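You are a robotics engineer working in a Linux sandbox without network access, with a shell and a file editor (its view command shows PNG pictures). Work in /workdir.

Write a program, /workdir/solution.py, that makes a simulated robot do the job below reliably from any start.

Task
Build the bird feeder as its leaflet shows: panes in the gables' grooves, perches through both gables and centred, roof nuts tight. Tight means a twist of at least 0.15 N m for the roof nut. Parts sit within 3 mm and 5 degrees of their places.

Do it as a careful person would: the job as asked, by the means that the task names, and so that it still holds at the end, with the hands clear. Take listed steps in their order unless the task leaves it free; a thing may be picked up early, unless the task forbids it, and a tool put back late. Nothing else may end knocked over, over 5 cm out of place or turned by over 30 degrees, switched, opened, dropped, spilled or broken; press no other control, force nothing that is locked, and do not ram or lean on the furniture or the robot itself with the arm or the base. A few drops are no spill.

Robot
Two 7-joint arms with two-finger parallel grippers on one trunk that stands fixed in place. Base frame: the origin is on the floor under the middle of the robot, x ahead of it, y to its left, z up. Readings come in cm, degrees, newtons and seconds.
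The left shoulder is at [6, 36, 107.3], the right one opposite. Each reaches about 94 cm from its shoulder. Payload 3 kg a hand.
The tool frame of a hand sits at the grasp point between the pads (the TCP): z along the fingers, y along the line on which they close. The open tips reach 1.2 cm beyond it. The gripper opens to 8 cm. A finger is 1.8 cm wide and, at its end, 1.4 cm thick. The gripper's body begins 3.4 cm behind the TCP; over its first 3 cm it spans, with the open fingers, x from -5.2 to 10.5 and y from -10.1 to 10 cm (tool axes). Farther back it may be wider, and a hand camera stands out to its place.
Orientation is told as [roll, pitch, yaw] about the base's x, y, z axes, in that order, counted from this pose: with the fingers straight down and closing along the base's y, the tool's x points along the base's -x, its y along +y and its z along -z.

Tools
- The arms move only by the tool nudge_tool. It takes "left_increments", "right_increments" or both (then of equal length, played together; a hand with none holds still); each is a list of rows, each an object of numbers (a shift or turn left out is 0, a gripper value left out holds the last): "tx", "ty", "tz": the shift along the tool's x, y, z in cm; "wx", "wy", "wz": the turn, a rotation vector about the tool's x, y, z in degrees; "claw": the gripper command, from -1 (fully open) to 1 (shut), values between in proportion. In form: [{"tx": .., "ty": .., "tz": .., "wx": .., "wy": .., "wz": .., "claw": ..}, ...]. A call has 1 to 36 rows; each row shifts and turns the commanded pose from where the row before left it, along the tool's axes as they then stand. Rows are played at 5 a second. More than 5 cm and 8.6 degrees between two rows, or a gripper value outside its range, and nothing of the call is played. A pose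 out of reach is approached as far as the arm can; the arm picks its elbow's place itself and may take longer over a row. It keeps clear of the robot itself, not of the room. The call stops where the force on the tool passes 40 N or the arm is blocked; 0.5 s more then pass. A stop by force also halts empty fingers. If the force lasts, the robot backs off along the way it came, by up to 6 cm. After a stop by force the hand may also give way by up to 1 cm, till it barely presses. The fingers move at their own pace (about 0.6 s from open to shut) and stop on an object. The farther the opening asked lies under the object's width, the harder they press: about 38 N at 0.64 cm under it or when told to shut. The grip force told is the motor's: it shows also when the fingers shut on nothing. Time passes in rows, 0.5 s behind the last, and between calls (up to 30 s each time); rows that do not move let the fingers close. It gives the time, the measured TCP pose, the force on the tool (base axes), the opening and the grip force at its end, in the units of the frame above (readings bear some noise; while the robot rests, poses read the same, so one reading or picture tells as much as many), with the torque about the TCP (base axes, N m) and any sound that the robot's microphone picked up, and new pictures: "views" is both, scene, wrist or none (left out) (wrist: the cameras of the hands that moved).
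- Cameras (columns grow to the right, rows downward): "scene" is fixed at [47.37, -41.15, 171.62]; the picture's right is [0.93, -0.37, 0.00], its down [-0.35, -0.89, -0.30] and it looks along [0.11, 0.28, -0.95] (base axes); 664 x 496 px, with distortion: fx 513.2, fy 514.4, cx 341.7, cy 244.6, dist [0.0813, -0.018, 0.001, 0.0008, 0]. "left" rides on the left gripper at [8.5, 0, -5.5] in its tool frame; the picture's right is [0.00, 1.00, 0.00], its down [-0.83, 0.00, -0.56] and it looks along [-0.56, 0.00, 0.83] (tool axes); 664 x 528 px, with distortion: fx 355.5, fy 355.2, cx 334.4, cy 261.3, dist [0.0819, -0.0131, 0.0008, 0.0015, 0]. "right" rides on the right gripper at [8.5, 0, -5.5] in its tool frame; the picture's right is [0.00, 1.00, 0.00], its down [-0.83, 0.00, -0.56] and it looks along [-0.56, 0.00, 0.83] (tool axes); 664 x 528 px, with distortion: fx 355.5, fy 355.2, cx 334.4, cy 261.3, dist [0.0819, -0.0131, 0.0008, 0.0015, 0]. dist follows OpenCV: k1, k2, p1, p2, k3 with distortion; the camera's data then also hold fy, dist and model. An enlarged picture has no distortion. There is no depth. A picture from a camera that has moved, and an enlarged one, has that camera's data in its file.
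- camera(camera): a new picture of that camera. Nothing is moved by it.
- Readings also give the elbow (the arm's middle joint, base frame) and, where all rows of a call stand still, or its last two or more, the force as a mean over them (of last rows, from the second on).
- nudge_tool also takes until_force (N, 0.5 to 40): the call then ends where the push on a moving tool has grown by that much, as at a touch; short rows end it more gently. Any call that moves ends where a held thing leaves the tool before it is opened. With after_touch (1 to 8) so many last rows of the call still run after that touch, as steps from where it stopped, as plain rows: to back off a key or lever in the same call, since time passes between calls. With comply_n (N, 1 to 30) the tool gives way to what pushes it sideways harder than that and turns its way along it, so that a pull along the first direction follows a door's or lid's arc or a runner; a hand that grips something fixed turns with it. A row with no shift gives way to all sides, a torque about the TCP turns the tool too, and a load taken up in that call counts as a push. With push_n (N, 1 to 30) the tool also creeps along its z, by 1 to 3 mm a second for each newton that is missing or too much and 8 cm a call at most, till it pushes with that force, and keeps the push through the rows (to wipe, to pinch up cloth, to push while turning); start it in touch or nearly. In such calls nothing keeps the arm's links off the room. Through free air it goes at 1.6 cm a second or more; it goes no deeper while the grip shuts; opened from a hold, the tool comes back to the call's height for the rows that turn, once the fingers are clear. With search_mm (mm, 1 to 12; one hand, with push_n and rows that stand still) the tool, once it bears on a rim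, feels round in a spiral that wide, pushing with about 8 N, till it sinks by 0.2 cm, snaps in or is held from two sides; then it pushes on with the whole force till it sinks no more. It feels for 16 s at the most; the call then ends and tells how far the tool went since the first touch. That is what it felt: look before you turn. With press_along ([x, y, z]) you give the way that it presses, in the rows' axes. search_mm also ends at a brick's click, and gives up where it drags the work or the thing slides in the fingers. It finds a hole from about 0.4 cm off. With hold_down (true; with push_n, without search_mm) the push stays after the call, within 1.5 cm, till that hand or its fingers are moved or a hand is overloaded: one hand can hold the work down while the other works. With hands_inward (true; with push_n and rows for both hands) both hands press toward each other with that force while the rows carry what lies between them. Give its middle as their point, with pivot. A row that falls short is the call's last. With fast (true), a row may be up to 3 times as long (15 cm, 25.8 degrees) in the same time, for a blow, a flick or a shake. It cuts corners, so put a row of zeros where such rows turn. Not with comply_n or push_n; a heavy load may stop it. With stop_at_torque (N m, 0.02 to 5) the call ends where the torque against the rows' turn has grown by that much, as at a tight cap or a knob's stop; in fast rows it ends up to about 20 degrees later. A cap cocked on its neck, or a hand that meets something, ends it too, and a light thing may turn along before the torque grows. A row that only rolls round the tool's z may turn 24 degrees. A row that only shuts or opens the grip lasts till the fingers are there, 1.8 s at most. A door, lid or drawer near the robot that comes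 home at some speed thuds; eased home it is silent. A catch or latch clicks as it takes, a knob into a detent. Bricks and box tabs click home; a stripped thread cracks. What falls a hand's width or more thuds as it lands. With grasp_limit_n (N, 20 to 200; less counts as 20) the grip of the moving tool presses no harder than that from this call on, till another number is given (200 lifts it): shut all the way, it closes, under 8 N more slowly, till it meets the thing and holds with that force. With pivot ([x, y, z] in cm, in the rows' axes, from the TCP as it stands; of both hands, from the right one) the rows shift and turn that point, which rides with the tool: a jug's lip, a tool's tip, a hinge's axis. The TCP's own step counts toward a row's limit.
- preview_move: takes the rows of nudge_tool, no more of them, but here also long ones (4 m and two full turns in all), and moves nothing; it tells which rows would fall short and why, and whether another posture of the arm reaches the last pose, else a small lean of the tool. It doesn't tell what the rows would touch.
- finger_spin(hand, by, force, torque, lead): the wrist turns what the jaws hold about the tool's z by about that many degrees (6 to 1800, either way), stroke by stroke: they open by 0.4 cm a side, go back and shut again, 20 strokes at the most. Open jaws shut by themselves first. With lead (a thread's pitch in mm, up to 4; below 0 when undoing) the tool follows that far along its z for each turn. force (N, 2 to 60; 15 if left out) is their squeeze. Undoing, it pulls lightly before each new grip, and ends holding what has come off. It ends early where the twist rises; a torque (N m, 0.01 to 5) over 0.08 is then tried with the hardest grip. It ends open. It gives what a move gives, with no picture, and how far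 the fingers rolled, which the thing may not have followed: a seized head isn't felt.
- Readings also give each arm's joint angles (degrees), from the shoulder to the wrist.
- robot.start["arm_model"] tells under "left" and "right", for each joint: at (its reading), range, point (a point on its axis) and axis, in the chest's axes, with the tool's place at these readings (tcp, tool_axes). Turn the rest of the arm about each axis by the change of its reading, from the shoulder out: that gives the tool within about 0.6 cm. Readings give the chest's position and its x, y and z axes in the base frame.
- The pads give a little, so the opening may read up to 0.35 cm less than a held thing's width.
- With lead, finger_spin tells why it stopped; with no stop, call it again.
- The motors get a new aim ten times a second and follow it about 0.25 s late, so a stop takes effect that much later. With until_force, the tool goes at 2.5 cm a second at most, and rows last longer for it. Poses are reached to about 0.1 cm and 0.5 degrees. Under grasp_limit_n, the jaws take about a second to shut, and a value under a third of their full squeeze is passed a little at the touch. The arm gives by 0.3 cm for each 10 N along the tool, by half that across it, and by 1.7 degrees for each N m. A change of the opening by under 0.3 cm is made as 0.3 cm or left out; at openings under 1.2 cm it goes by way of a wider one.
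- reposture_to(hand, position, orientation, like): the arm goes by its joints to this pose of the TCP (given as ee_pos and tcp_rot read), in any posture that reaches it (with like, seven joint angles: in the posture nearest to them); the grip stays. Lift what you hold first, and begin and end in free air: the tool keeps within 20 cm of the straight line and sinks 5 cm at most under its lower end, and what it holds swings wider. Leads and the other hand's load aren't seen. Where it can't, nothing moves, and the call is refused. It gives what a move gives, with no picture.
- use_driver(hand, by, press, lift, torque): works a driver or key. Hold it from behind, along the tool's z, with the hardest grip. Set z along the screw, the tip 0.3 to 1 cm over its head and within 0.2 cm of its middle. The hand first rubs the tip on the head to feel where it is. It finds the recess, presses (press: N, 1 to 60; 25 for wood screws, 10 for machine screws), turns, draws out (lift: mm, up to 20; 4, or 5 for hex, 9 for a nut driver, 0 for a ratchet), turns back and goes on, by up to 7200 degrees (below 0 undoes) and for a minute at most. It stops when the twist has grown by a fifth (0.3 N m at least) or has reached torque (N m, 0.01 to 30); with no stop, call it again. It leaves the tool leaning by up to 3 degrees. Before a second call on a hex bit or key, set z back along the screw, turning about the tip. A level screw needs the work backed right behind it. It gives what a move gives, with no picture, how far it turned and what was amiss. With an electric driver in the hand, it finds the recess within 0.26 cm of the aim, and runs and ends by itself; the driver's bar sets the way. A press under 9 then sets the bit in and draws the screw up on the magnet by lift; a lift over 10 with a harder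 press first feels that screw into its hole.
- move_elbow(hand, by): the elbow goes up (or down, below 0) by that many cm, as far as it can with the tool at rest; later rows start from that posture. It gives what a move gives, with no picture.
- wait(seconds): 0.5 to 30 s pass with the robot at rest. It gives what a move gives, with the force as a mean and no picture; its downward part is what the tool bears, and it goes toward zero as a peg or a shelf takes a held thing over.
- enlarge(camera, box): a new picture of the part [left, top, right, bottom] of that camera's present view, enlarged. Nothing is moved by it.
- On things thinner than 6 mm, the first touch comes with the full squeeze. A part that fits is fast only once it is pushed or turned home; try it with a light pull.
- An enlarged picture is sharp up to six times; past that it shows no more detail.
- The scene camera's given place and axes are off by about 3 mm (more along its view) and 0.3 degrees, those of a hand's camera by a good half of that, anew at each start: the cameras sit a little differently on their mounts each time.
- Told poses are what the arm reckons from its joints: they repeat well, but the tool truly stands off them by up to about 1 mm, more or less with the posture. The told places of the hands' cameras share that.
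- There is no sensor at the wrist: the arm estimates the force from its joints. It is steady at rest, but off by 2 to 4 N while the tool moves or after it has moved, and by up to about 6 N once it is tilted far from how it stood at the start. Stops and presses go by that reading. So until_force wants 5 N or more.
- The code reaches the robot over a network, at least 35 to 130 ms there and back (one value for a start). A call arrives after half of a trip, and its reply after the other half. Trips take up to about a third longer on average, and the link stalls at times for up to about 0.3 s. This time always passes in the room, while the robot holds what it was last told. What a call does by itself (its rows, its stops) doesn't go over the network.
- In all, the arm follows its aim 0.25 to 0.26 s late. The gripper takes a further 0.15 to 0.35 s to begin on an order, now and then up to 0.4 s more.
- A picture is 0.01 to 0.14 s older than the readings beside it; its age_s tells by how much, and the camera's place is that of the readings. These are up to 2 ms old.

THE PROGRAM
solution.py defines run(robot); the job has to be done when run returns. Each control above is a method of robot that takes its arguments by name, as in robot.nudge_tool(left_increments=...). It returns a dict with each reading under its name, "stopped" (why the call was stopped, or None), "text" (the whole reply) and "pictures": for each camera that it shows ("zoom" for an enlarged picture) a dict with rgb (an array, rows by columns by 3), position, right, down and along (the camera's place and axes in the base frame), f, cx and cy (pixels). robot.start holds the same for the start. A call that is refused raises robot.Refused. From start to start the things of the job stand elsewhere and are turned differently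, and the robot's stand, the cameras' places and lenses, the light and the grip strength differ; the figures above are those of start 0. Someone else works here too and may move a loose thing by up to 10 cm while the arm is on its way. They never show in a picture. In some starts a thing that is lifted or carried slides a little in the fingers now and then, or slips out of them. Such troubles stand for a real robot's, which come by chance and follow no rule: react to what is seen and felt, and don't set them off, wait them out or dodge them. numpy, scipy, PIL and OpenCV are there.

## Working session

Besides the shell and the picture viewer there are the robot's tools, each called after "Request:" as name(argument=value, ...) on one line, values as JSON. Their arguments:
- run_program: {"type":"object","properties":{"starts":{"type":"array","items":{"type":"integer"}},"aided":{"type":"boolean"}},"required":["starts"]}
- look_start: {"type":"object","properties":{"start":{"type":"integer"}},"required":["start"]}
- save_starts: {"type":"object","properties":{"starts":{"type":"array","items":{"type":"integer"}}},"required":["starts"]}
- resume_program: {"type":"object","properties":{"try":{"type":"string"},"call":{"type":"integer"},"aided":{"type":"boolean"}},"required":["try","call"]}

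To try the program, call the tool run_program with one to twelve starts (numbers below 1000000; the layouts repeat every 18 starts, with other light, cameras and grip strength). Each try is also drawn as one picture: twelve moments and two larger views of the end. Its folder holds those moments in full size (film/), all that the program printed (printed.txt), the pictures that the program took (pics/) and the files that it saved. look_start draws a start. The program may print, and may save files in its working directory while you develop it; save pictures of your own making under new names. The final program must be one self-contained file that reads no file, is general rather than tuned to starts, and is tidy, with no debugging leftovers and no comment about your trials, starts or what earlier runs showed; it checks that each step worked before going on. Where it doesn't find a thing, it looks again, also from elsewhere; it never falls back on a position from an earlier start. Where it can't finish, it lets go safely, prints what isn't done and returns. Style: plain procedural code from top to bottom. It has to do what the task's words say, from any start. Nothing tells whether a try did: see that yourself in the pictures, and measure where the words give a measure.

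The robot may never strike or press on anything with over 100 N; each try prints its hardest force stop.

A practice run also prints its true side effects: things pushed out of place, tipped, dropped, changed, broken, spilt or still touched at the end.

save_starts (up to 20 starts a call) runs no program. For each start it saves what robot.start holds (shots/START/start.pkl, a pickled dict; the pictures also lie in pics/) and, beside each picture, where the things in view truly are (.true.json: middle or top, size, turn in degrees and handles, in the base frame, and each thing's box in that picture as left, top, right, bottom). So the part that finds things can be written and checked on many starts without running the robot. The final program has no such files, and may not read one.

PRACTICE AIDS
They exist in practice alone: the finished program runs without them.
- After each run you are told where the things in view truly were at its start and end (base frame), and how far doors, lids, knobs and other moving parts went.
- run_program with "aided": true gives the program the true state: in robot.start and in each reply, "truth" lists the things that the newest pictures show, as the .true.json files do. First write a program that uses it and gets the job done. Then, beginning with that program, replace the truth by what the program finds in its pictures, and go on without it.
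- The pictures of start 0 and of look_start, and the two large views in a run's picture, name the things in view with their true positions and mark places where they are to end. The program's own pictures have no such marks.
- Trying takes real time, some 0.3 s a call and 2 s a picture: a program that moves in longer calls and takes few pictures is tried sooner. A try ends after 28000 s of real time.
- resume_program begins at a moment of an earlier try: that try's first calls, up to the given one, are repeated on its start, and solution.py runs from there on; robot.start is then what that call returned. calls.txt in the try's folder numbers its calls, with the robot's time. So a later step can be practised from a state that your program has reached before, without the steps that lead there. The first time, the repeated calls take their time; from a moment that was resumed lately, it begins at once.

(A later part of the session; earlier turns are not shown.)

```bash
cd /workdir; cat p/20_vision.py
```

```text
# ---------------------------------------------------------------- fitting shapes to pictures
# A body is a rigid group whose pose is sought: (names, pivot, spread). The spread tells how far it may be
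# off, as shifts along and turns about the pivot's axes.

def pixels(picture, local):
    """Where points that are given in the camera's frame lie in its picture."""
    return local[..., :2] / np.maximum(local[..., 2:], 0.5) * picture['f'] + (picture['cx'], picture['cy'])


def project(picture, edges, to_camera):
    """Pixel, unit normal and place in the camera's frame of each edge sample."""
    local = carry(to_camera, edges[:, :3])
    along = edges[:, 3:6] @ np.swapaxes(to_camera[..., :3, :3], -1, -2)
    across = unit(np.cross(along, local))
    local = local + across * edges[:, 6:]
    return pixels(picture, local), unit(across[..., :2]), local


def inside(picture, spots, border=3):
    height, width = picture['rgb'].shape[:2]
    return np.all((spots > border) & (spots < (width - 1 - border, height - 1 - border)), axis=-1)


def lookup(image, spots):
    rows = np.clip(np.rint(spots[..., 1]), 0, image.shape[0] - 1).astype(int)
    return image[rows, np.clip(np.rint(spots[..., 0]), 0, image.shape[1] - 1).astype(int)]


def behind(points, eye, pose, solids, margin):
    """Which points the convex solids, grown by the margin, hide from the eye."""
    back = inv(pose)
    points, eye = carry(back, points), carry(back, eye[None])
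    hidden = np.zeros(len(points), bool)
    for planes in solids:
        height = points @ planes[:, :3].T + planes[:, 3] - margin
        rise = (eye - points) @ planes[:, :3].T + 1e-9
        cross = -height / rise
        hidden |= np.where(rise < 0, cross, 0).max(axis=1).clip(0) < np.where(rise > 0, cross, 1).min(axis=1).clip(0, 1)
    return hidden


def in_sight(picture, points, poses, name=None):
    """Which points of a thing, or of the table, are in the picture and hidden neither by a thing nor by a hand."""
    eye = picture['pose'][:3, 3]
    local = carry(inv(picture['pose']), points)
    seen = inside(picture, pixels(picture, local)) & (local[:, 2] > 2)
    blinds = [(pose, shape_of(other)['faces'], -0.02 if other == name else 0.02) for other, pose in poses.items()
              if name is None or kind_of(other) != 'pane']
    for blind in blinds + picture['blinds']:
        seen[seen] = ~behind(points[seen], eye, *blind)
    return seen


def visible_edges(picture, name, poses):
    edges = shape_of(name)['edges']
    local = project(picture, edges, inv(picture['pose']) @ poses[name])[2]
    steep = np.abs(np.sum(unit(local) * (edges[:, 3:6] @ (inv(picture['pose']) @ poses[name])[:3, :3].T), axis=1))
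    return edges[in_sight(picture, carry(picture['pose'], local), poses, name) & (steep < 0.97)]


def moved_edges(edges, pose):
    return np.hstack([carry(pose, edges[:, :3]), edges[:, 3:6] @ pose[:3, :3].T, edges[:, 6:]])


def edge_field(picture, blur):
    """The direction of the picture's edges as a doubled angle, weak and strong ones alike."""
    gx, gy = (cv2.Sobel(picture['smooth'], cv2.CV_32F, *order, scale=1 / 8) for order in ((1, 0), (0, 1)))
    field = np.dstack([(gx * gx - gy * gy).sum(axis=2), (2 * gx * gy).sum(axis=2)])
    return cv2.GaussianBlur(field / (np.linalg.norm(field, axis=2, keepdims=True) + 25), (0, 0), max(blur, 0.7))


def agreement(picture, edges, poses, blur):
    """How well the edges lie on the picture's for each of many poses; blur is in cm."""
    edges = edges[::len(edges) // 220 + 1]
    spots, normal, local = project(picture, edges, inv(picture['pose']) @ poses)
    field = lookup(edge_field(picture, blur * picture['f'] / max(np.median(local[0, :, 2]), 5)), spots)
    nx, ny = normal[..., 0], normal[..., 1]
    return np.mean((field[..., 0] * (nx * nx - ny * ny) + field[..., 1] * 2 * nx * ny) * inside(picture, spots), axis=-1)


def rough_offset(pictures, body, poses):
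    """The body's most likely offset, from random trials in a shrinking range."""
    names, pivot, spread = body
    views = [(p, np.vstack([moved_edges(visible_edges(p, n, poses), inv(pivot) @ poses[n]) for n in names]))
             for p in pictures]
    views = [(p, edges) for p, edges in views if len(edges) > 10]
    best = np.zeros((1, 6))
    for width, count in ((1, 900), (0.4, 450), (0.15, 300)) if views else ():
        trials = best[RANDOM.integers(len(best), size=count)] + RANDOM.normal(size=(count, 6)) * spread * width
        trials[:len(best)] = best
        moves = pivot @ frame(trials[:, :3], trials[:, 3:])
        score = sum(agreement(p, edges, moves, 0.03 + 0.2 * width * max(spread[:3])) * len(edges) ** 0.5
                    for p, edges in views)
        best = trials[np.argsort(-score * (1 - 0.005 * np.sum((trials / spread) ** 2, axis=1)))[:5]]
    return best[0]


def aligned(picture, names):
    """The picture with its camera shifted so that it shows the things where they are known to be."""
    shift = rough_offset([picture], (names, frame(WORLD[names[0]][:3, 3]), np.repeat((0.25, 0.01), 3)), WORLD)[:3]
    return dict(picture, pose=shifted(picture['pose'], -shift))


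def nearest_edges(picture, spots, normal, reach):
    """For each spot the offset along its normal to the best edge within reach (pixels), and its strength."""
    steps = np.arange(-reach - 2, reach + 2.01, 0.5)
    profile = 0
    for aside in (-2, 0, 2):
        at = (spots + aside * normal[:, ::-1] * (1, -1))[:, None] + normal[:, None] * steps[:, None]
        profile = profile + cv2.remap(picture['smooth'], at.astype(np.float32), None, cv2.INTER_CUBIC,
                                      borderMode=cv2.BORDER_REPLICATE) / 3
    slope = np.linalg.norm(profile[:, 2:] - profile[:, :-2], axis=2)
    before, here, after, steps = slope[:, :-2], slope[:, 1:-1], slope[:, 2:], steps[2:-2]
    merit = np.where((here >= before) & (here > after), np.sqrt(here) * np.exp(-1.5 * (steps / reach) ** 2), 0)
    pick = np.arange(len(spots)), merit.argmax(axis=1)
    bend = np.minimum(before[pick] - 2 * here[pick] + after[pick], -1e-6)
    offset = steps[pick[1]] + np.clip(0.25 * (before[pick] - after[pick]) / bend, -0.5, 0.5)
    return offset, np.where(merit[pick] > 0, here[pick], 0)


def match_edges(picture, name, poses, reach):
    """A thing's visible edge samples with the picture's edge that each belongs to and its weight."""
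    edges = visible_edges(picture, name, poses)
    if len(edges) < 3:
        return None
    spots, normal, local = project(picture, edges, inv(picture['pose']) @ poses[name])
    scale = picture['f'] / np.median(local[:, 2])
    offset, strength = nearest_edges(picture, spots, normal, max(reach * scale, 2))
    return {'edges': edges, 'spots': spots + normal * offset[:, None], 'normal': normal,
            'weight': np.clip((strength - 2) / 6, 0, 1), 'hit': (np.abs(offset) < max(0.04 * scale, 0.9)) & (strength > 3.5)}


def fit(pictures, bodies, start=None, reaches=(0.25, 0.18, 0.12, 0.08, 0.08)):
    """Fits the bodies to the pictures; the camera of each station may be off by its picture's sway.

    Gives the poses of all things, the share of each thing's edges that was found, and the cameras' offsets.
    """
    start = dict(WORLD if start is None else start)
    bodies = [(names, pivot, np.array(spread, float)) for names, pivot, spread in bodies]
    sways = {p['station']: p['sway'] for p in pictures}
    slots = {station: len(bodies) + i for i, station in enumerate(sways)}
    spread = np.concatenate([body[2] for body in bodies] + [np.repeat(sway, 3) * (1, 1, 2, 1, 1, 1) for sway in sways.values()])
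    offsets = np.zeros((len(spread) // 6, 6))
    offsets[:len(bodies)] = [rough_offset(pictures, body, start) for body in bodies]

    def placed():
        moves, poses = frame(offsets[:, :3], offsets[:, 3:]), dict(start)
        for move, (names, pivot, _) in zip(moves, bodies):
            poses.update({name: pivot @ move @ inv(pivot) @ start[name] for name in names})
        return poses, [dict(p, pose=p['pose'] @ moves[slots[p['station']]]) for p in pictures], moves

    for reach in reaches:
        poses, views, moves = placed()
        matches = [(v, b, name, match_edges(view, name, poses, reach))
                   for v, view in enumerate(views) for b, body in enumerate(bodies) for name in body[0]]
        matches = [match for match in matches if match[3]]
        for _ in range(3):
            poses, views, moves = placed()
            stiffness, pull = np.diag(spread ** -2), -offsets.ravel() / spread ** 2
            for v, b, name, match in matches:
                to_camera = inv(views[v]['pose'])
                spots, _, local = project(views[v], match['edges'], to_camera @ poses[name])
                miss = np.sum((match['spots'] - spots) * match['normal'], axis=1) * local[:, 2] / views[v]['f']
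                way = np.column_stack([match['normal'], -np.sum(match['normal'] * local[:, :2], axis=1) / local[:, 2]])
                axes = to_camera @ bodies[b][1] @ moves[b]
                change = np.zeros((len(miss),) + offsets.shape)
                change[:, b] = np.hstack([way @ axes[:3, :3], np.radians(np.cross(local - axes[:3, 3], way) @ axes[:3, :3])])
                change[:, slots[views[v]['station']]] = -np.hstack([way, np.radians(np.cross(local, way))])
                change = change.reshape(len(miss), -1)
                weight = match['weight'] / (1 + (miss / (reach / 4)) ** 2) / 0.05 ** 2
                stiffness += change.T @ (change * weight[:, None])
                pull += change.T @ (miss * weight)
            offsets += np.linalg.solve(stiffness, pull).reshape(-1, 6)
    poses, views, moves = placed()
    found = {}
    for name in (name for body in bodies for name in body[0]):
        hits = np.concatenate([[]] + [match['hit'] for _, _, other, match in matches if other == name])
        found[name] = hits.sum() / max(len(hits), 30)
    return poses, found, {station: moves[slot] for station, slot in slots.items()}


def surest_fit(pictures, name, pivot, spreads, others):
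    """Fits a part beside a body of other things, with ever wider spreads while many of its edges stay unfound."""
    best = None
    for spread in spreads:
        result = fit(pictures, [([name], pivot, spread), others])
        best = result if best is None or result[1][name] > best[1][name] + 0.03 else best
        if best[1][name] > 0.9:
            break
    return best


# ---------------------------------------------------------------- finding things on the table

CELL = 0.5
GRID = np.stack(np.meshgrid(np.arange(38, 104, CELL), np.arange(-72, 36, CELL), [TABLE], indexing='ij'), -1)[:, :, 0]

# Hue against the table's, as the logarithms of red and of blue over green.
HUES = {'floor': (0.34, -0.53), 'ramp': (0.37, -0.6), 'gable': (0.37, -0.57), 'perch': (0.42, -0.5),
        'roof': (0.8, -0.35), 'bar': (0.14, -0.21), 'nut': (0.28, -0.85), 'fence': (-0.2, -0.07),
        'pane': (0, -0.2), 'rack': (0.15, -0.32), 'rest': (0.18, -0.32)}


def with_colours(picture):
    """The picture with the hue and the brightness of each pixel against those of the table in that camera."""
    level = np.log(picture['smooth'] + 8)
    colour = np.dstack([level[..., [0, 2]] - level[..., [1]], level.mean(axis=2)])
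    if picture['hand'] not in TINT:
        spots = pixels(picture, carry(inv(picture['pose']), GRID.reshape(-1, 3)))
        samples = lookup(colour, spots[inside(picture, spots)])
        blueness = samples[:, 1] - samples[:, 0]
        TINT[picture['hand']] = np.median(samples[blueness > np.percentile(blueness, 95) - 0.1], axis=0)
    colour -= TINT[picture['hand']]
    return dict(picture, hue=colour[..., :2], light=colour[..., 2])


def map_table(pictures):
    """Notes the outline of the table top."""
    bare = np.zeros(GRID.shape[:2], np.uint8)
    for picture in pictures:
        spots = pixels(picture, carry(inv(picture['pose']), GRID))
        bare |= inside(picture, spots) & (np.linalg.norm(lookup(picture['hue'], spots), axis=-1) < 0.1)
    count, labels, stats, _ = cv2.connectedComponentsWithStats(cv2.morphologyEx(bare, cv2.MORPH_OPEN, np.ones((3, 3))))
    if count < 2 or stats[1:, 4].max() < 1500:
        raise Trouble('the table is not seen')
    top = np.zeros_like(bare)
    cv2.fillConvexPoly(top, cv2.convexHull(cv2.findNonZero(np.uint8(labels == 1 + stats[1:, 4].argmax()))), 1)
    STATE['top'] = top > 0
    STATE['rim'] = cv2.distanceTransform(top, cv2.DIST_L2, 5) * CELL


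def map_clutter(pictures):
    """Notes what stands on the table and has no part in the job, and the leaflets that lean behind it."""
    bare, covered = np.zeros((2,) + GRID.shape[:2], bool)
    for picture in pictures:
        seen = in_sight(picture, GRID.reshape(-1, 3), WORLD).reshape(bare.shape)
        plain = np.linalg.norm(lookup(picture['hue'], pixels(picture, carry(inv(picture['pose']), GRID))), axis=-1) < 0.13
        bare |= seen & plain
        covered |= seen & ~plain
    clutter = cv2.morphologyEx(np.uint8(covered & ~bare & (STATE['rim'] > 1)), cv2.MORPH_OPEN, np.ones((6, 6))) > 0
    clutter = [GRID[::2, ::2][clutter[::2, ::2]] + (0, 0, z) for z in (0.5, 3, 5.5, 8.3)]
    back_edge = GRID[np.nonzero(STATE['top'])[0].max(), ::3]
    STATE['clutter'] = np.vstack(clutter + [back_edge + (0.5 + 0.45 * z, 0, z) for z in np.arange(0, 30, 1.5)])


def colour_map(picture, name):
    """How well each pixel's hue suits the thing; what belongs to known things, or has not changed, counts less."""
    suits = np.exp(-np.sum((np.maximum(picture['hue'], -0.9) - HUES[kind_of(name)]) ** 2, axis=-1) / 0.16 ** 2)
    if name == 'bar':       # grey like the leaflet's paper, but dark
        suits *= picture['light'] < 0.2
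    taken = np.zeros(suits.shape, np.uint8)
    for other, pose in WORLD.items():
        corners = shape_of(other)['corners'][:8 if other == 'floor' else None]
        spots = pixels(picture, carry(inv(picture['pose']) @ pose, corners))
        if np.linalg.norm(np.subtract(HUES[kind_of(other)], HUES[kind_of(name)])) < 0.3:
            cv2.fillConvexPoly(taken, cv2.convexHull(np.rint(spots).astype(np.int32)), 1)
    changed = picture.get('changed', 0)
    suits = np.maximum(suits * np.where(taken, 0.25, 1), changed * (0.3 + 0.7 * suits))
    for corners in picture['fingers']:
        cv2.fillConvexPoly(suits, cv2.convexHull(np.rint(pixels(picture, corners)).astype(np.int32)), 0)
    return np.pad(suits[1:-1, 1:-1], 1).astype(np.float32)


def likely_poses(group, pictures):
    """The best few poses for a group, each with the share of it that has the right hue there.

    The group maps names to poses in a frame that lies on the table top.
    """
    above = {'pose': raised(DOWN, 200), 'f': 1, 'cx': 9, 'cy': 9, 'rgb': np.zeros((19, 19)), 'blinds': []}
    edges = np.vstack([moved_edges(visible_edges(above, name, group), pose) for name, pose in group.items()])
    marks = {}
    for name, pose in group.items():
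        cloud = carry(pose, shape_of(name)['cloud'])
        cloud = cloud[in_sight(above, cloud, group, name) & (cloud[:, 2] < (8 if len(group) == 1 else 16))]
        if len(cloud) > 5:
            middle = pose[:3, 3] if kind_of(name) == 'perch' else cloud.mean(axis=0)
            marks[name] = (0.85 * cloud + 0.15 * middle)[RANDOM.permutation(len(cloud))[:max(36 // len(group), 6)]]
    every = np.vstack(list(marks.values()))
    stride = 1 if np.ptp(every[:, :2], axis=0).min() < 6 else 2
    cells = GRID[::stride, ::stride][STATE['rim'][::stride, ::stride] > 0.9]
    turns = frame(turn=np.outer(np.arange(0, 360, np.clip(25 * stride / np.abs(every[:, :2]).max(), 4, 30)), (0, 0, 1)))
    found = []
    for picture in pictures:
        to_camera, suits = inv(picture['pose']), {name: colour_map(picture, name) for name in marks}
        wide = cv2.dilate(np.max(list(suits.values()), axis=0), np.ones((int(picture['f'] / 25) | 1,) * 2))
        near = cells[lookup(wide, pixels(picture, carry(to_camera, cells + (0, 0, every[:, 2].mean())))) > 0.3]
        if not len(near):
            continue
        centres = carry(to_camera, near)[:, None]
        colour = np.array([sum(lookup(suits[name], pixels(picture, centres + carry(turn, some) @ to_camera[:3, :3].T)).sum(axis=1)
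                               for name, some in marks.items()) for turn in turns]) / len(every)
        best = np.unravel_index(np.argsort(-colour, axis=None)[:4000], colour.shape)
        poses = frame(near[best[1]]) @ turns[best[0]]
        found += zip(agreement(picture, edges, poses, 0.2 * stride) * (0.2 + colour[best]), colour[best], poses)
    found.sort(key=lambda entry: -entry[0])
    chosen = []
    for score, colour, pose in found[:2000]:
        if len(chosen) < 4 and score > 0.5 * found[0][0] and all(apart(pose, other)[0] > 1.2 for _, other in chosen):
            chosen.append((colour, pose))
    return chosen


def changes(picture, before):
    """How much each pixel differs from an earlier picture that was taken from the same place."""
    square = np.array([(x, y, TABLE) for x in (55, 85) for y in (-40, 10)])
    warp = cv2.getPerspectiveTransform(*(np.float32(pixels(p, carry(inv(p['pose']), square))) for p in (before, picture)))
    old, new = (np.dstack([p['hue'], 0.4 * p['light']]).astype(np.float32) for p in (before, picture))
    old = cv2.warpPerspective(old, warp, old.shape[1::-1], borderMode=cv2.BORDER_REPLICATE)
    difference = cv2.morphologyEx(np.linalg.norm(new - old, axis=2), cv2.MORPH_OPEN, np.ones((4, 4)))
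    return np.clip(difference / 0.1 - 0.5, 0, 1)


def changed_places(name, pictures):
    """Points over the table where something like the part has newly appeared."""
    points = np.vstack([GRID[::2, ::2][STATE['top'][::2, ::2]] + (0, 0, z) for z in (0.5, 2, 4, 7)])
    blur, votes = 1 + 1.5 * np.median(np.ptp(shape_of(name)['corners'], axis=0)), np.zeros(len(points))
    for picture in pictures:
        spots = pixels(picture, carry(inv(picture['pose']), points))
        votes += lookup(cv2.GaussianBlur(colour_map(picture, name) * picture.get('changed', 0), (0, 0), blur), spots)
    return points[votes > max(0.5 * votes.max(), 0.15)]


def any_way_up(name, places, count=6000):
    """Random poses of a part with its middle at one of the places."""
    turns = Rotation.random(count, RANDOM).as_rotvec(degrees=True)
    return frame(places[RANDOM.integers(len(places), size=count)], turns) @ frame(-shape_of(name)['middle'])


def improved(name, pictures, poses):
    """The best few poses of a part that come of improving the better of many guesses in ever smaller steps."""
    shape = shape_of(name)
    centre, size = frame(shape['middle']), np.ptp(shape['corners'], axis=0).max()
    marks = 0.85 * shape['cloud'][RANDOM.integers(len(shape['cloud']), size=40)] + 0.15 * shape['middle']
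    edges, maps = shape['edges'][::len(shape['edges']) // 90 + 1], [colour_map(picture, name) for picture in pictures]

    def merit(poses, blur):
        poses[:, 2, 3] -= np.minimum(lowest(name, poses), 0)
        total = 0
        for picture, suits in zip(pictures, maps):
            local = carry(inv(picture['pose']) @ poses, marks)
            spots = pixels(picture, local)
            spread = (spots - spots.mean(axis=1, keepdims=True)) * local[..., 2:].mean(axis=1, keepdims=True) / picture['f']
            area = np.abs(np.linalg.det(np.swapaxes(spread, 1, 2) @ spread)) ** 0.2
            total += area * (0.15 + lookup(suits, spots).mean(axis=1)) * (0.05 + agreement(picture, edges, poses, blur))
        return total

    score = merit(poses, 0.05 * size)
    for keep, width in ((100, 1), (70, 0.7), (50, 0.5), (35, 0.35), (25, 0.25), (16, 0.15), (12, 0.1), (8, 0.05)):
        steps = RANDOM.normal(size=(keep, 3000 // keep, 6)) * width * RANDOM.uniform(0.3, 1, (keep, 3000 // keep, 1))
        steps[:, 0] = 0
        steps = frame(steps.reshape(-1, 6)[:, :3] * (0.3 + size / 10), steps.reshape(-1, 6)[:, 3:] * 22)
        trials = np.repeat(poses[np.argsort(-score)[:keep]], 3000 // keep, axis=0) @ centre @ steps @ inv(centre)
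        scores = merit(trials, 0.04 + 0.04 * size * width).reshape(keep, -1)
        poses, score = trials.reshape(keep, -1, 4, 4)[np.arange(keep), scores.argmax(axis=1)], scores.max(axis=1)
    return list(poses[np.argsort(-score)[:3]])


def ranked_fits(name, pictures, guesses):
    """Fits a part from each guess; gives the poses with the shares of its edges found, the most fitting first."""
    maps, results = [colour_map(picture, name) for picture in pictures], []
    for guess in guesses:
        poses, found, sways = fit(pictures, [([name], middle_of(name, guess), (0.2, 0.2, 0.2, 2, 2, 2))], {**WORLD, name: guess})
        hits, colours = [[]], [[0]]
        for picture, suits in zip(pictures, maps):
            view, cloud = dict(picture, pose=picture['pose'] @ sways[picture['station']]), carry(poses[name], shape_of(name)['cloud'])
            match = match_edges(view, name, poses, 0.08)
            hits.append(match['hit'] * (1 + match['weight']) - 1 if match else [])
            colours.append(lookup(suits, pixels(view, carry(inv(view['pose']), cloud[in_sight(view, cloud, poses, name)]))))
        colour = np.concatenate(colours).mean()
        results.append((np.concatenate(hits).sum() * (0.3 + colour), found[name] * (colour > 0.2), poses[name]))
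    return [(pose, share) for _, share, pose in sorted(results, key=lambda result: -result[0])]
```

```bash
cd /workdir; cat p/30_motion.py
```

```text
# ---------------------------------------------------------------- moving

def reading(hand, what):
    return STATE['reading'][f'{hand}_{what}']


def tool(hand):
    pose = frame(reading(hand, 'ee_pos'))
    pose[:3, :3] = Rotation.from_euler('xyz', reading(hand, 'tcp_rot'), degrees=True).as_matrix()
    return pose @ DOWN


def call(control, **arguments):
    reply = getattr(STATE['robot'], control)(**arguments)
    STATE['reading'].update(reply)
    for hand, (name, grip) in HELD.items():
        WORLD[name] = tool(hand) @ grip
    return reply


def shoulder(hand):
    return np.array([6, 36 * SIDE[hand], 0]) + STATE['reading']['chest position']


def arm(hand, poses):
    """With the elbow up: the places of flange and wrist, the way from wrist to flange, and the forearm's way."""
    fingers = poses[..., :3, 2]
    flange = poses[..., :3, 3] - 21.04 * fingers - shoulder(hand)
    forearm = unit(flange)
    for _ in range(4):
        out = unit(forearm - fingers * np.sum(forearm * fingers, axis=-1, keepdims=True))
        wrist = flange - 8.8 * out
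        stretch = np.linalg.norm(wrist, axis=-1)
        bend = np.arccos(np.clip((stretch ** 2 + 39.28 ** 2 - 32.66 ** 2) / (2 * 39.28 * stretch), -1, 1))
        slope = np.arcsin(wrist[..., 2] / stretch) - bend - np.radians(12.1)
        forearm = unit(wrist * (1, 1, 0)) * np.cos(slope)[..., None] + np.multiply.outer(np.sin(slope), (0, 0, 1))
    return flange, wrist, out, forearm


def posture(hand, poses):
    """The wrist's distance from the shoulder, its bearing, and the last joint's angle."""
    _, wrist, out, _ = arm(hand, poses)
    twist = np.degrees(np.arctan2(-np.sum(out * poses[..., :3, 1], axis=-1), -np.sum(out * poses[..., :3, 0], axis=-1)))
    return np.linalg.norm(wrist, axis=-1), np.degrees(np.arctan2(wrist[..., 1], wrist[..., 0])), wrap(SIDE[hand] * twist + 45) - 45


def arm_balls(hand, poses):
    """The middles of balls of ARM_RADIUS that hold the wrist and the forearm."""
    flange, wrist, out, forearm = arm(hand, poses)
    across = np.cross(out, poses[..., :3, 2])
    return shoulder(hand) + np.stack([flange, wrist + 7 * across, wrist - 7 * across] + [wrist - d * forearm for d in (0, 10, 20)], -2)


def arm_room(hand, pose, points):
    return np.linalg.norm(points[points[:, 2] > TABLE + 1, None] - arm_balls(hand, pose), axis=2).min(initial=99) - ARM_RADIUS


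def strain(hand, poses):
    """Zero where the arm reaches a pose with ease, growing toward its limits, infinite beyond them."""
    stretch, _, twist = posture(hand, poses)
    twist = np.abs(twist + 45)
    cost = np.maximum(stretch - 68.5, 0) ** 2 + np.maximum(twist - 145, 0) / 4
    return np.where((stretch < 71.3) & (stretch > 24) & (twist < 161), cost, np.inf)


def nearest_hand(poses):
    return min(HANDS, key=lambda hand: min(np.max(strain(hand, poses)), 99) + abs(poses[0][1, 3] - 36 * SIDE[hand]) / 40)


def within_reach(hand, pose):
    """The pose, drawn in toward the shoulder as far as the arm needs it."""
    excess = max(posture(hand, pose)[0] - 71.3, 0)
    return shifted(pose, 1.1 * excess * unit((shoulder(hand) - pose[:3, 3]) * (1, 1, 0)))


def lean_and_yaw(pose):
    axis = np.cross((0, 0, -1), pose[:3, 2])
    lean = unit(axis) * np.degrees(np.arctan2(np.linalg.norm(axis), -pose[2, 2]))
    return lean, yaw_of(frame(turn=-lean) @ pose @ DOWN)


def way(hand, start, goal, step=4.5):
    """Poses on a straight line that set off and arrive gently; the wrist turns the way it has room for."""
    (lean, yaw), (goal_lean, goal_yaw) = lean_and_yaw(start), lean_and_yaw(goal)
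    turn = wrap(goal_yaw - yaw)
    if abs(turn) > 15:
        _, bearing, twist = posture(hand, np.array([start, goal]))
        expected = SIDE[hand] * (twist[1] - reading(hand, 'joint angles')[6]) + bearing[1] - bearing[0]
        turn = expected + wrap(turn - expected)
    angle = np.hypot(turn, np.linalg.norm(goal_lean - lean))
    count = int(1.3 * max(apart(start, goal)[0] / step, angle / 8)) + 2
    speed = np.minimum(np.minimum(np.arange(count), np.arange(count)[::-1]) + 0.5, count / 4.5)
    part = (np.cumsum(speed) / speed.sum())[:, None]
    return list(frame(start[:3, 3] + part * (goal[:3, 3] - start[:3, 3]), lean + part * (goal_lean - lean))
                @ frame(turn=(yaw + part * turn) * (0, 0, 1)) @ DOWN)


def play(hand, poses, opening=None, **options):
    """Takes the hand through the poses; tells whether it was stopped on the way."""
    rows = []
    for before, after in zip([tool(hand)] + poses, poses):
        step = inv(before) @ after
        values = map(float, np.concatenate([step[:3, 3], rotation_of(step)]))
        rows.append(dict(zip(('tx', 'ty', 'tz', 'wx', 'wy', 'wz'), values)))
    if opening is not None and hand not in HELD:
        rows[0]['claw'] = 1 - opening / 4
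    for first in range(0, len(rows), 36):
        stopped = call('nudge_tool', **{f'{hand}_increments': rows[first:first + 36]}, **options)['stopped']
        if stopped and 'left the tool' in stopped:
            GAPS[hand] = (0, 0)
        if stopped:
            return True
    return False


def glide(hand, goal, step=2.0, **options):
    return play(hand, way(hand, tool(hand), goal, step) + [goal], **options)


def set_opening(hand, opening):
    call('nudge_tool', **{f'{hand}_increments': [{'claw': 1 - opening / 4}]})


def settle(hand, goal, back=(0, 0, 0.4), tolerance=0.045):
    """Brings the hand exactly to a pose close by; a step back and in again overcomes the joints' friction."""
    for _ in range(3):
        distance, angle = apart(tool(hand), goal)
        if distance < tolerance and angle < 0.25:
            return
        aside = shifted(goal, back) @ frame(turn=(0, 0, 1.5 * (angle >= 0.25)))
        play(hand, way(hand, tool(hand), aside, 1) + [goal] * 3)


def obstacles(leave_out=(), poses=None):
    poses = WORLD if poses is None else poses
    return np.vstack([STATE['clutter']] + [carry(pose, shape_of(name)['cloud'])
                                           for name, pose in poses.items() if name not in leave_out])


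def clearance(pose, opening, points, approach=(0, 0, 12)):
    """The least room between the hand and the points while it comes in to a pose from the given offset."""
    room, points, back = 3.0, carry(inv(pose), points), np.array(approach) @ pose[:3, :3]
    for part in (0, 0.1, 0.3, 0.5, 0.75, 1):
        local = points - part * back
        local = local[np.all((local > (-8, -13, -26)) & (local < (14, 13, 4)), axis=1)]
        for box in hand_boxes(opening):
            room = np.maximum(box[::2] - local, local - box[1::2]).max(axis=1).min(initial=room)
            if room < 0.1:
                return room
    return room


def over_table(poses, opening):
    """For many poses, whether the hand stays over the table top; its fingertips may just touch it."""
    heights = carry(poses, np.vstack([block(*box) for box in hand_boxes(opening)]))[..., 2] - TABLE
    return (heights[..., :16].min(axis=-1) > -0.1) & (heights[..., 16:].min(axis=-1) > 0.25)


def height_needed(hand, poses):
    """The height of the TCP from which the hand and its load pass over everything along the poses."""
    name, grip = HELD.get(hand, (None, None))
    points = obstacles(feeder() if name == 'floor' else [name])
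    heights = np.full(GRID.shape[:2], TABLE, np.float32)
    cells = np.clip(np.rint((points[:, :2] - GRID[0, 0, :2]) / CELL).astype(int), 0, np.array(heights.shape) - 1)
    np.maximum.at(heights, tuple(cells.T), points[:, 2])
    heights = cv2.dilate(heights, cv2.getStructuringElement(cv2.MORPH_ELLIPSE, (7, 7)))
    body = HAND_POINTS if name is None else np.vstack([HAND_POINTS, carry(grip, shape_of(name)['cloud'])])
    underside = ARM_RADIUS * unit(np.vstack([ring((0, 0, -1), 2, 1.2, 8)[:, :3], (0, 0, -1)]))
    limbs = (arm_balls(hand, np.array(poses))[:, :, None] + underside).reshape(len(poses), -1, 3)
    body = np.concatenate([carry(np.array(poses), body), limbs], axis=1)
    below = lookup(heights, ((body[..., :2] - GRID[0, 0, :2]) / CELL)[..., ::-1])
    return np.max(below - body[..., 2] + np.array(poses)[:, 2:3, 3]) + 1.5


def travel(hand, goal, opening=None, exactly=True):
    """Up, over everything and down to the goal."""
    start, step = tool(hand), 3.0 if hand in HELD else 4.5
    height = height_needed(hand, [start] + way(hand, start, goal, 2))
    corners = [start] + [within_reach(hand, raised(pose, max(height - pose[2, 3], 0))) for pose in (start, goal)] + [goal]
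    poses = []
    for a, b in zip(corners, corners[1:]):
        if max(apart(a, b)) > 0.01:
            poses += way(hand, a, b, step)
    poses = [within_reach(hand, pose) for pose in poses] + [goal] * 2
    if play(hand, poses, opening):
        raise Trouble(f'the {hand} hand was stopped on its way')
    distance, angle = apart(tool(hand), goal)
    if exactly and (distance > 0.6 or angle > 2.5):
        raise Trouble(f'the {hand} hand did not get to its goal')


def raise_elbow(hand):
    """Brings an elbow that has wandered back over its arm; the hand has to be high in free air."""
    if abs(reading(hand, 'joint angles')[2]) > 30:
        with contextlib.suppress(STATE['robot'].Refused):
            call('reposture_to', hand=hand, position=reading(hand, 'ee_pos'), orientation=reading(hand, 'tcp_rot'),
                 like=[0, 10, 0, 100, 0, 65, 0])


def park(hand):
    home = frame((44, 36 if hand == 'left' else -56, 106), (0, 0, -30 * SIDE[hand])) @ DOWN
    if apart(tool(hand), home)[0] > 3:
        travel(hand, home, opening=8, exactly=False)


# ---------------------------------------------------------------- looking

def camera_pose(hand):
    at_mount = frame(CAMERA_AT, (0, -CAMERA_TILT, 0)) @ frame(turn=(0, 0, 90))
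    return tool(hand) @ at_mount


def snapshot(hand, points=None, sway=(0.1, 0.12)):
    """A picture of the hand's camera without distortion, enlarged to what shows the points."""
    lens = STATE['robot'].start['pictures'][hand]
    size = np.array(lens['rgb'].shape[1::-1])
    corner, span = np.zeros(2), size
    if points is not None:
        spots = np.clip(pixels(lens, carry(inv(camera_pose(hand)), points)), 0, size)
        span = size * np.clip(np.max((np.ptp(spots, axis=0) * 1.08 + 24) / size), 1 / 4, 1)
        corner = np.clip((spots.min(axis=0) + spots.max(axis=0) - span) / 2, 0, size - span)
    picture = dict(call('enlarge', camera=hand, box=[int(v) for v in (*corner, *(corner + span))])['pictures']['zoom'])
    pose = camera_pose(hand)
    pose[:3, :3] = Rotation.from_matrix(np.column_stack([picture['right'], picture['down'], picture['along']])).as_matrix()
    pose = pose @ MOUNT.get(hand, np.eye(4))
    boxes = {h: [block(*box) for box in hand_boxes(reading(h, 'finger_gap'))[:5 if h == hand else None]] for h in HANDS}
    return dict(picture, pose=pose, hand=hand, station=(hand, STATE['reading']['t']), sway=sway if hand in MOUNT else (0.15, 0.2),
                smooth=cv2.GaussianBlur(picture['rgb'].astype(np.float32), (0, 0), 0.9),
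                blinds=[(tool(h), [faces(box) for box in boxes[h]], 0.06) for h in HANDS],
                fingers=[carry(inv(pose) @ tool(hand), box) for box in boxes[hand][:4]])


def corners_of(names):
    return np.vstack([carry(WORLD[name], shape_of(name)['corners']) for name in names])


def viewpoint(target, bearing, elevation, distance):
    """The tool's pose from which its camera, at that bearing and elevation from the target, looks at it."""
    pose = frame(target, (0, 0, bearing + 180)) @ frame(turn=(0, elevation - 90, 0)) @ frame((0, 0, distance))
    return pose @ frame(turn=(0, CAMERA_TILT, 0)) @ DOWN @ frame(-CAMERA_AT)
```

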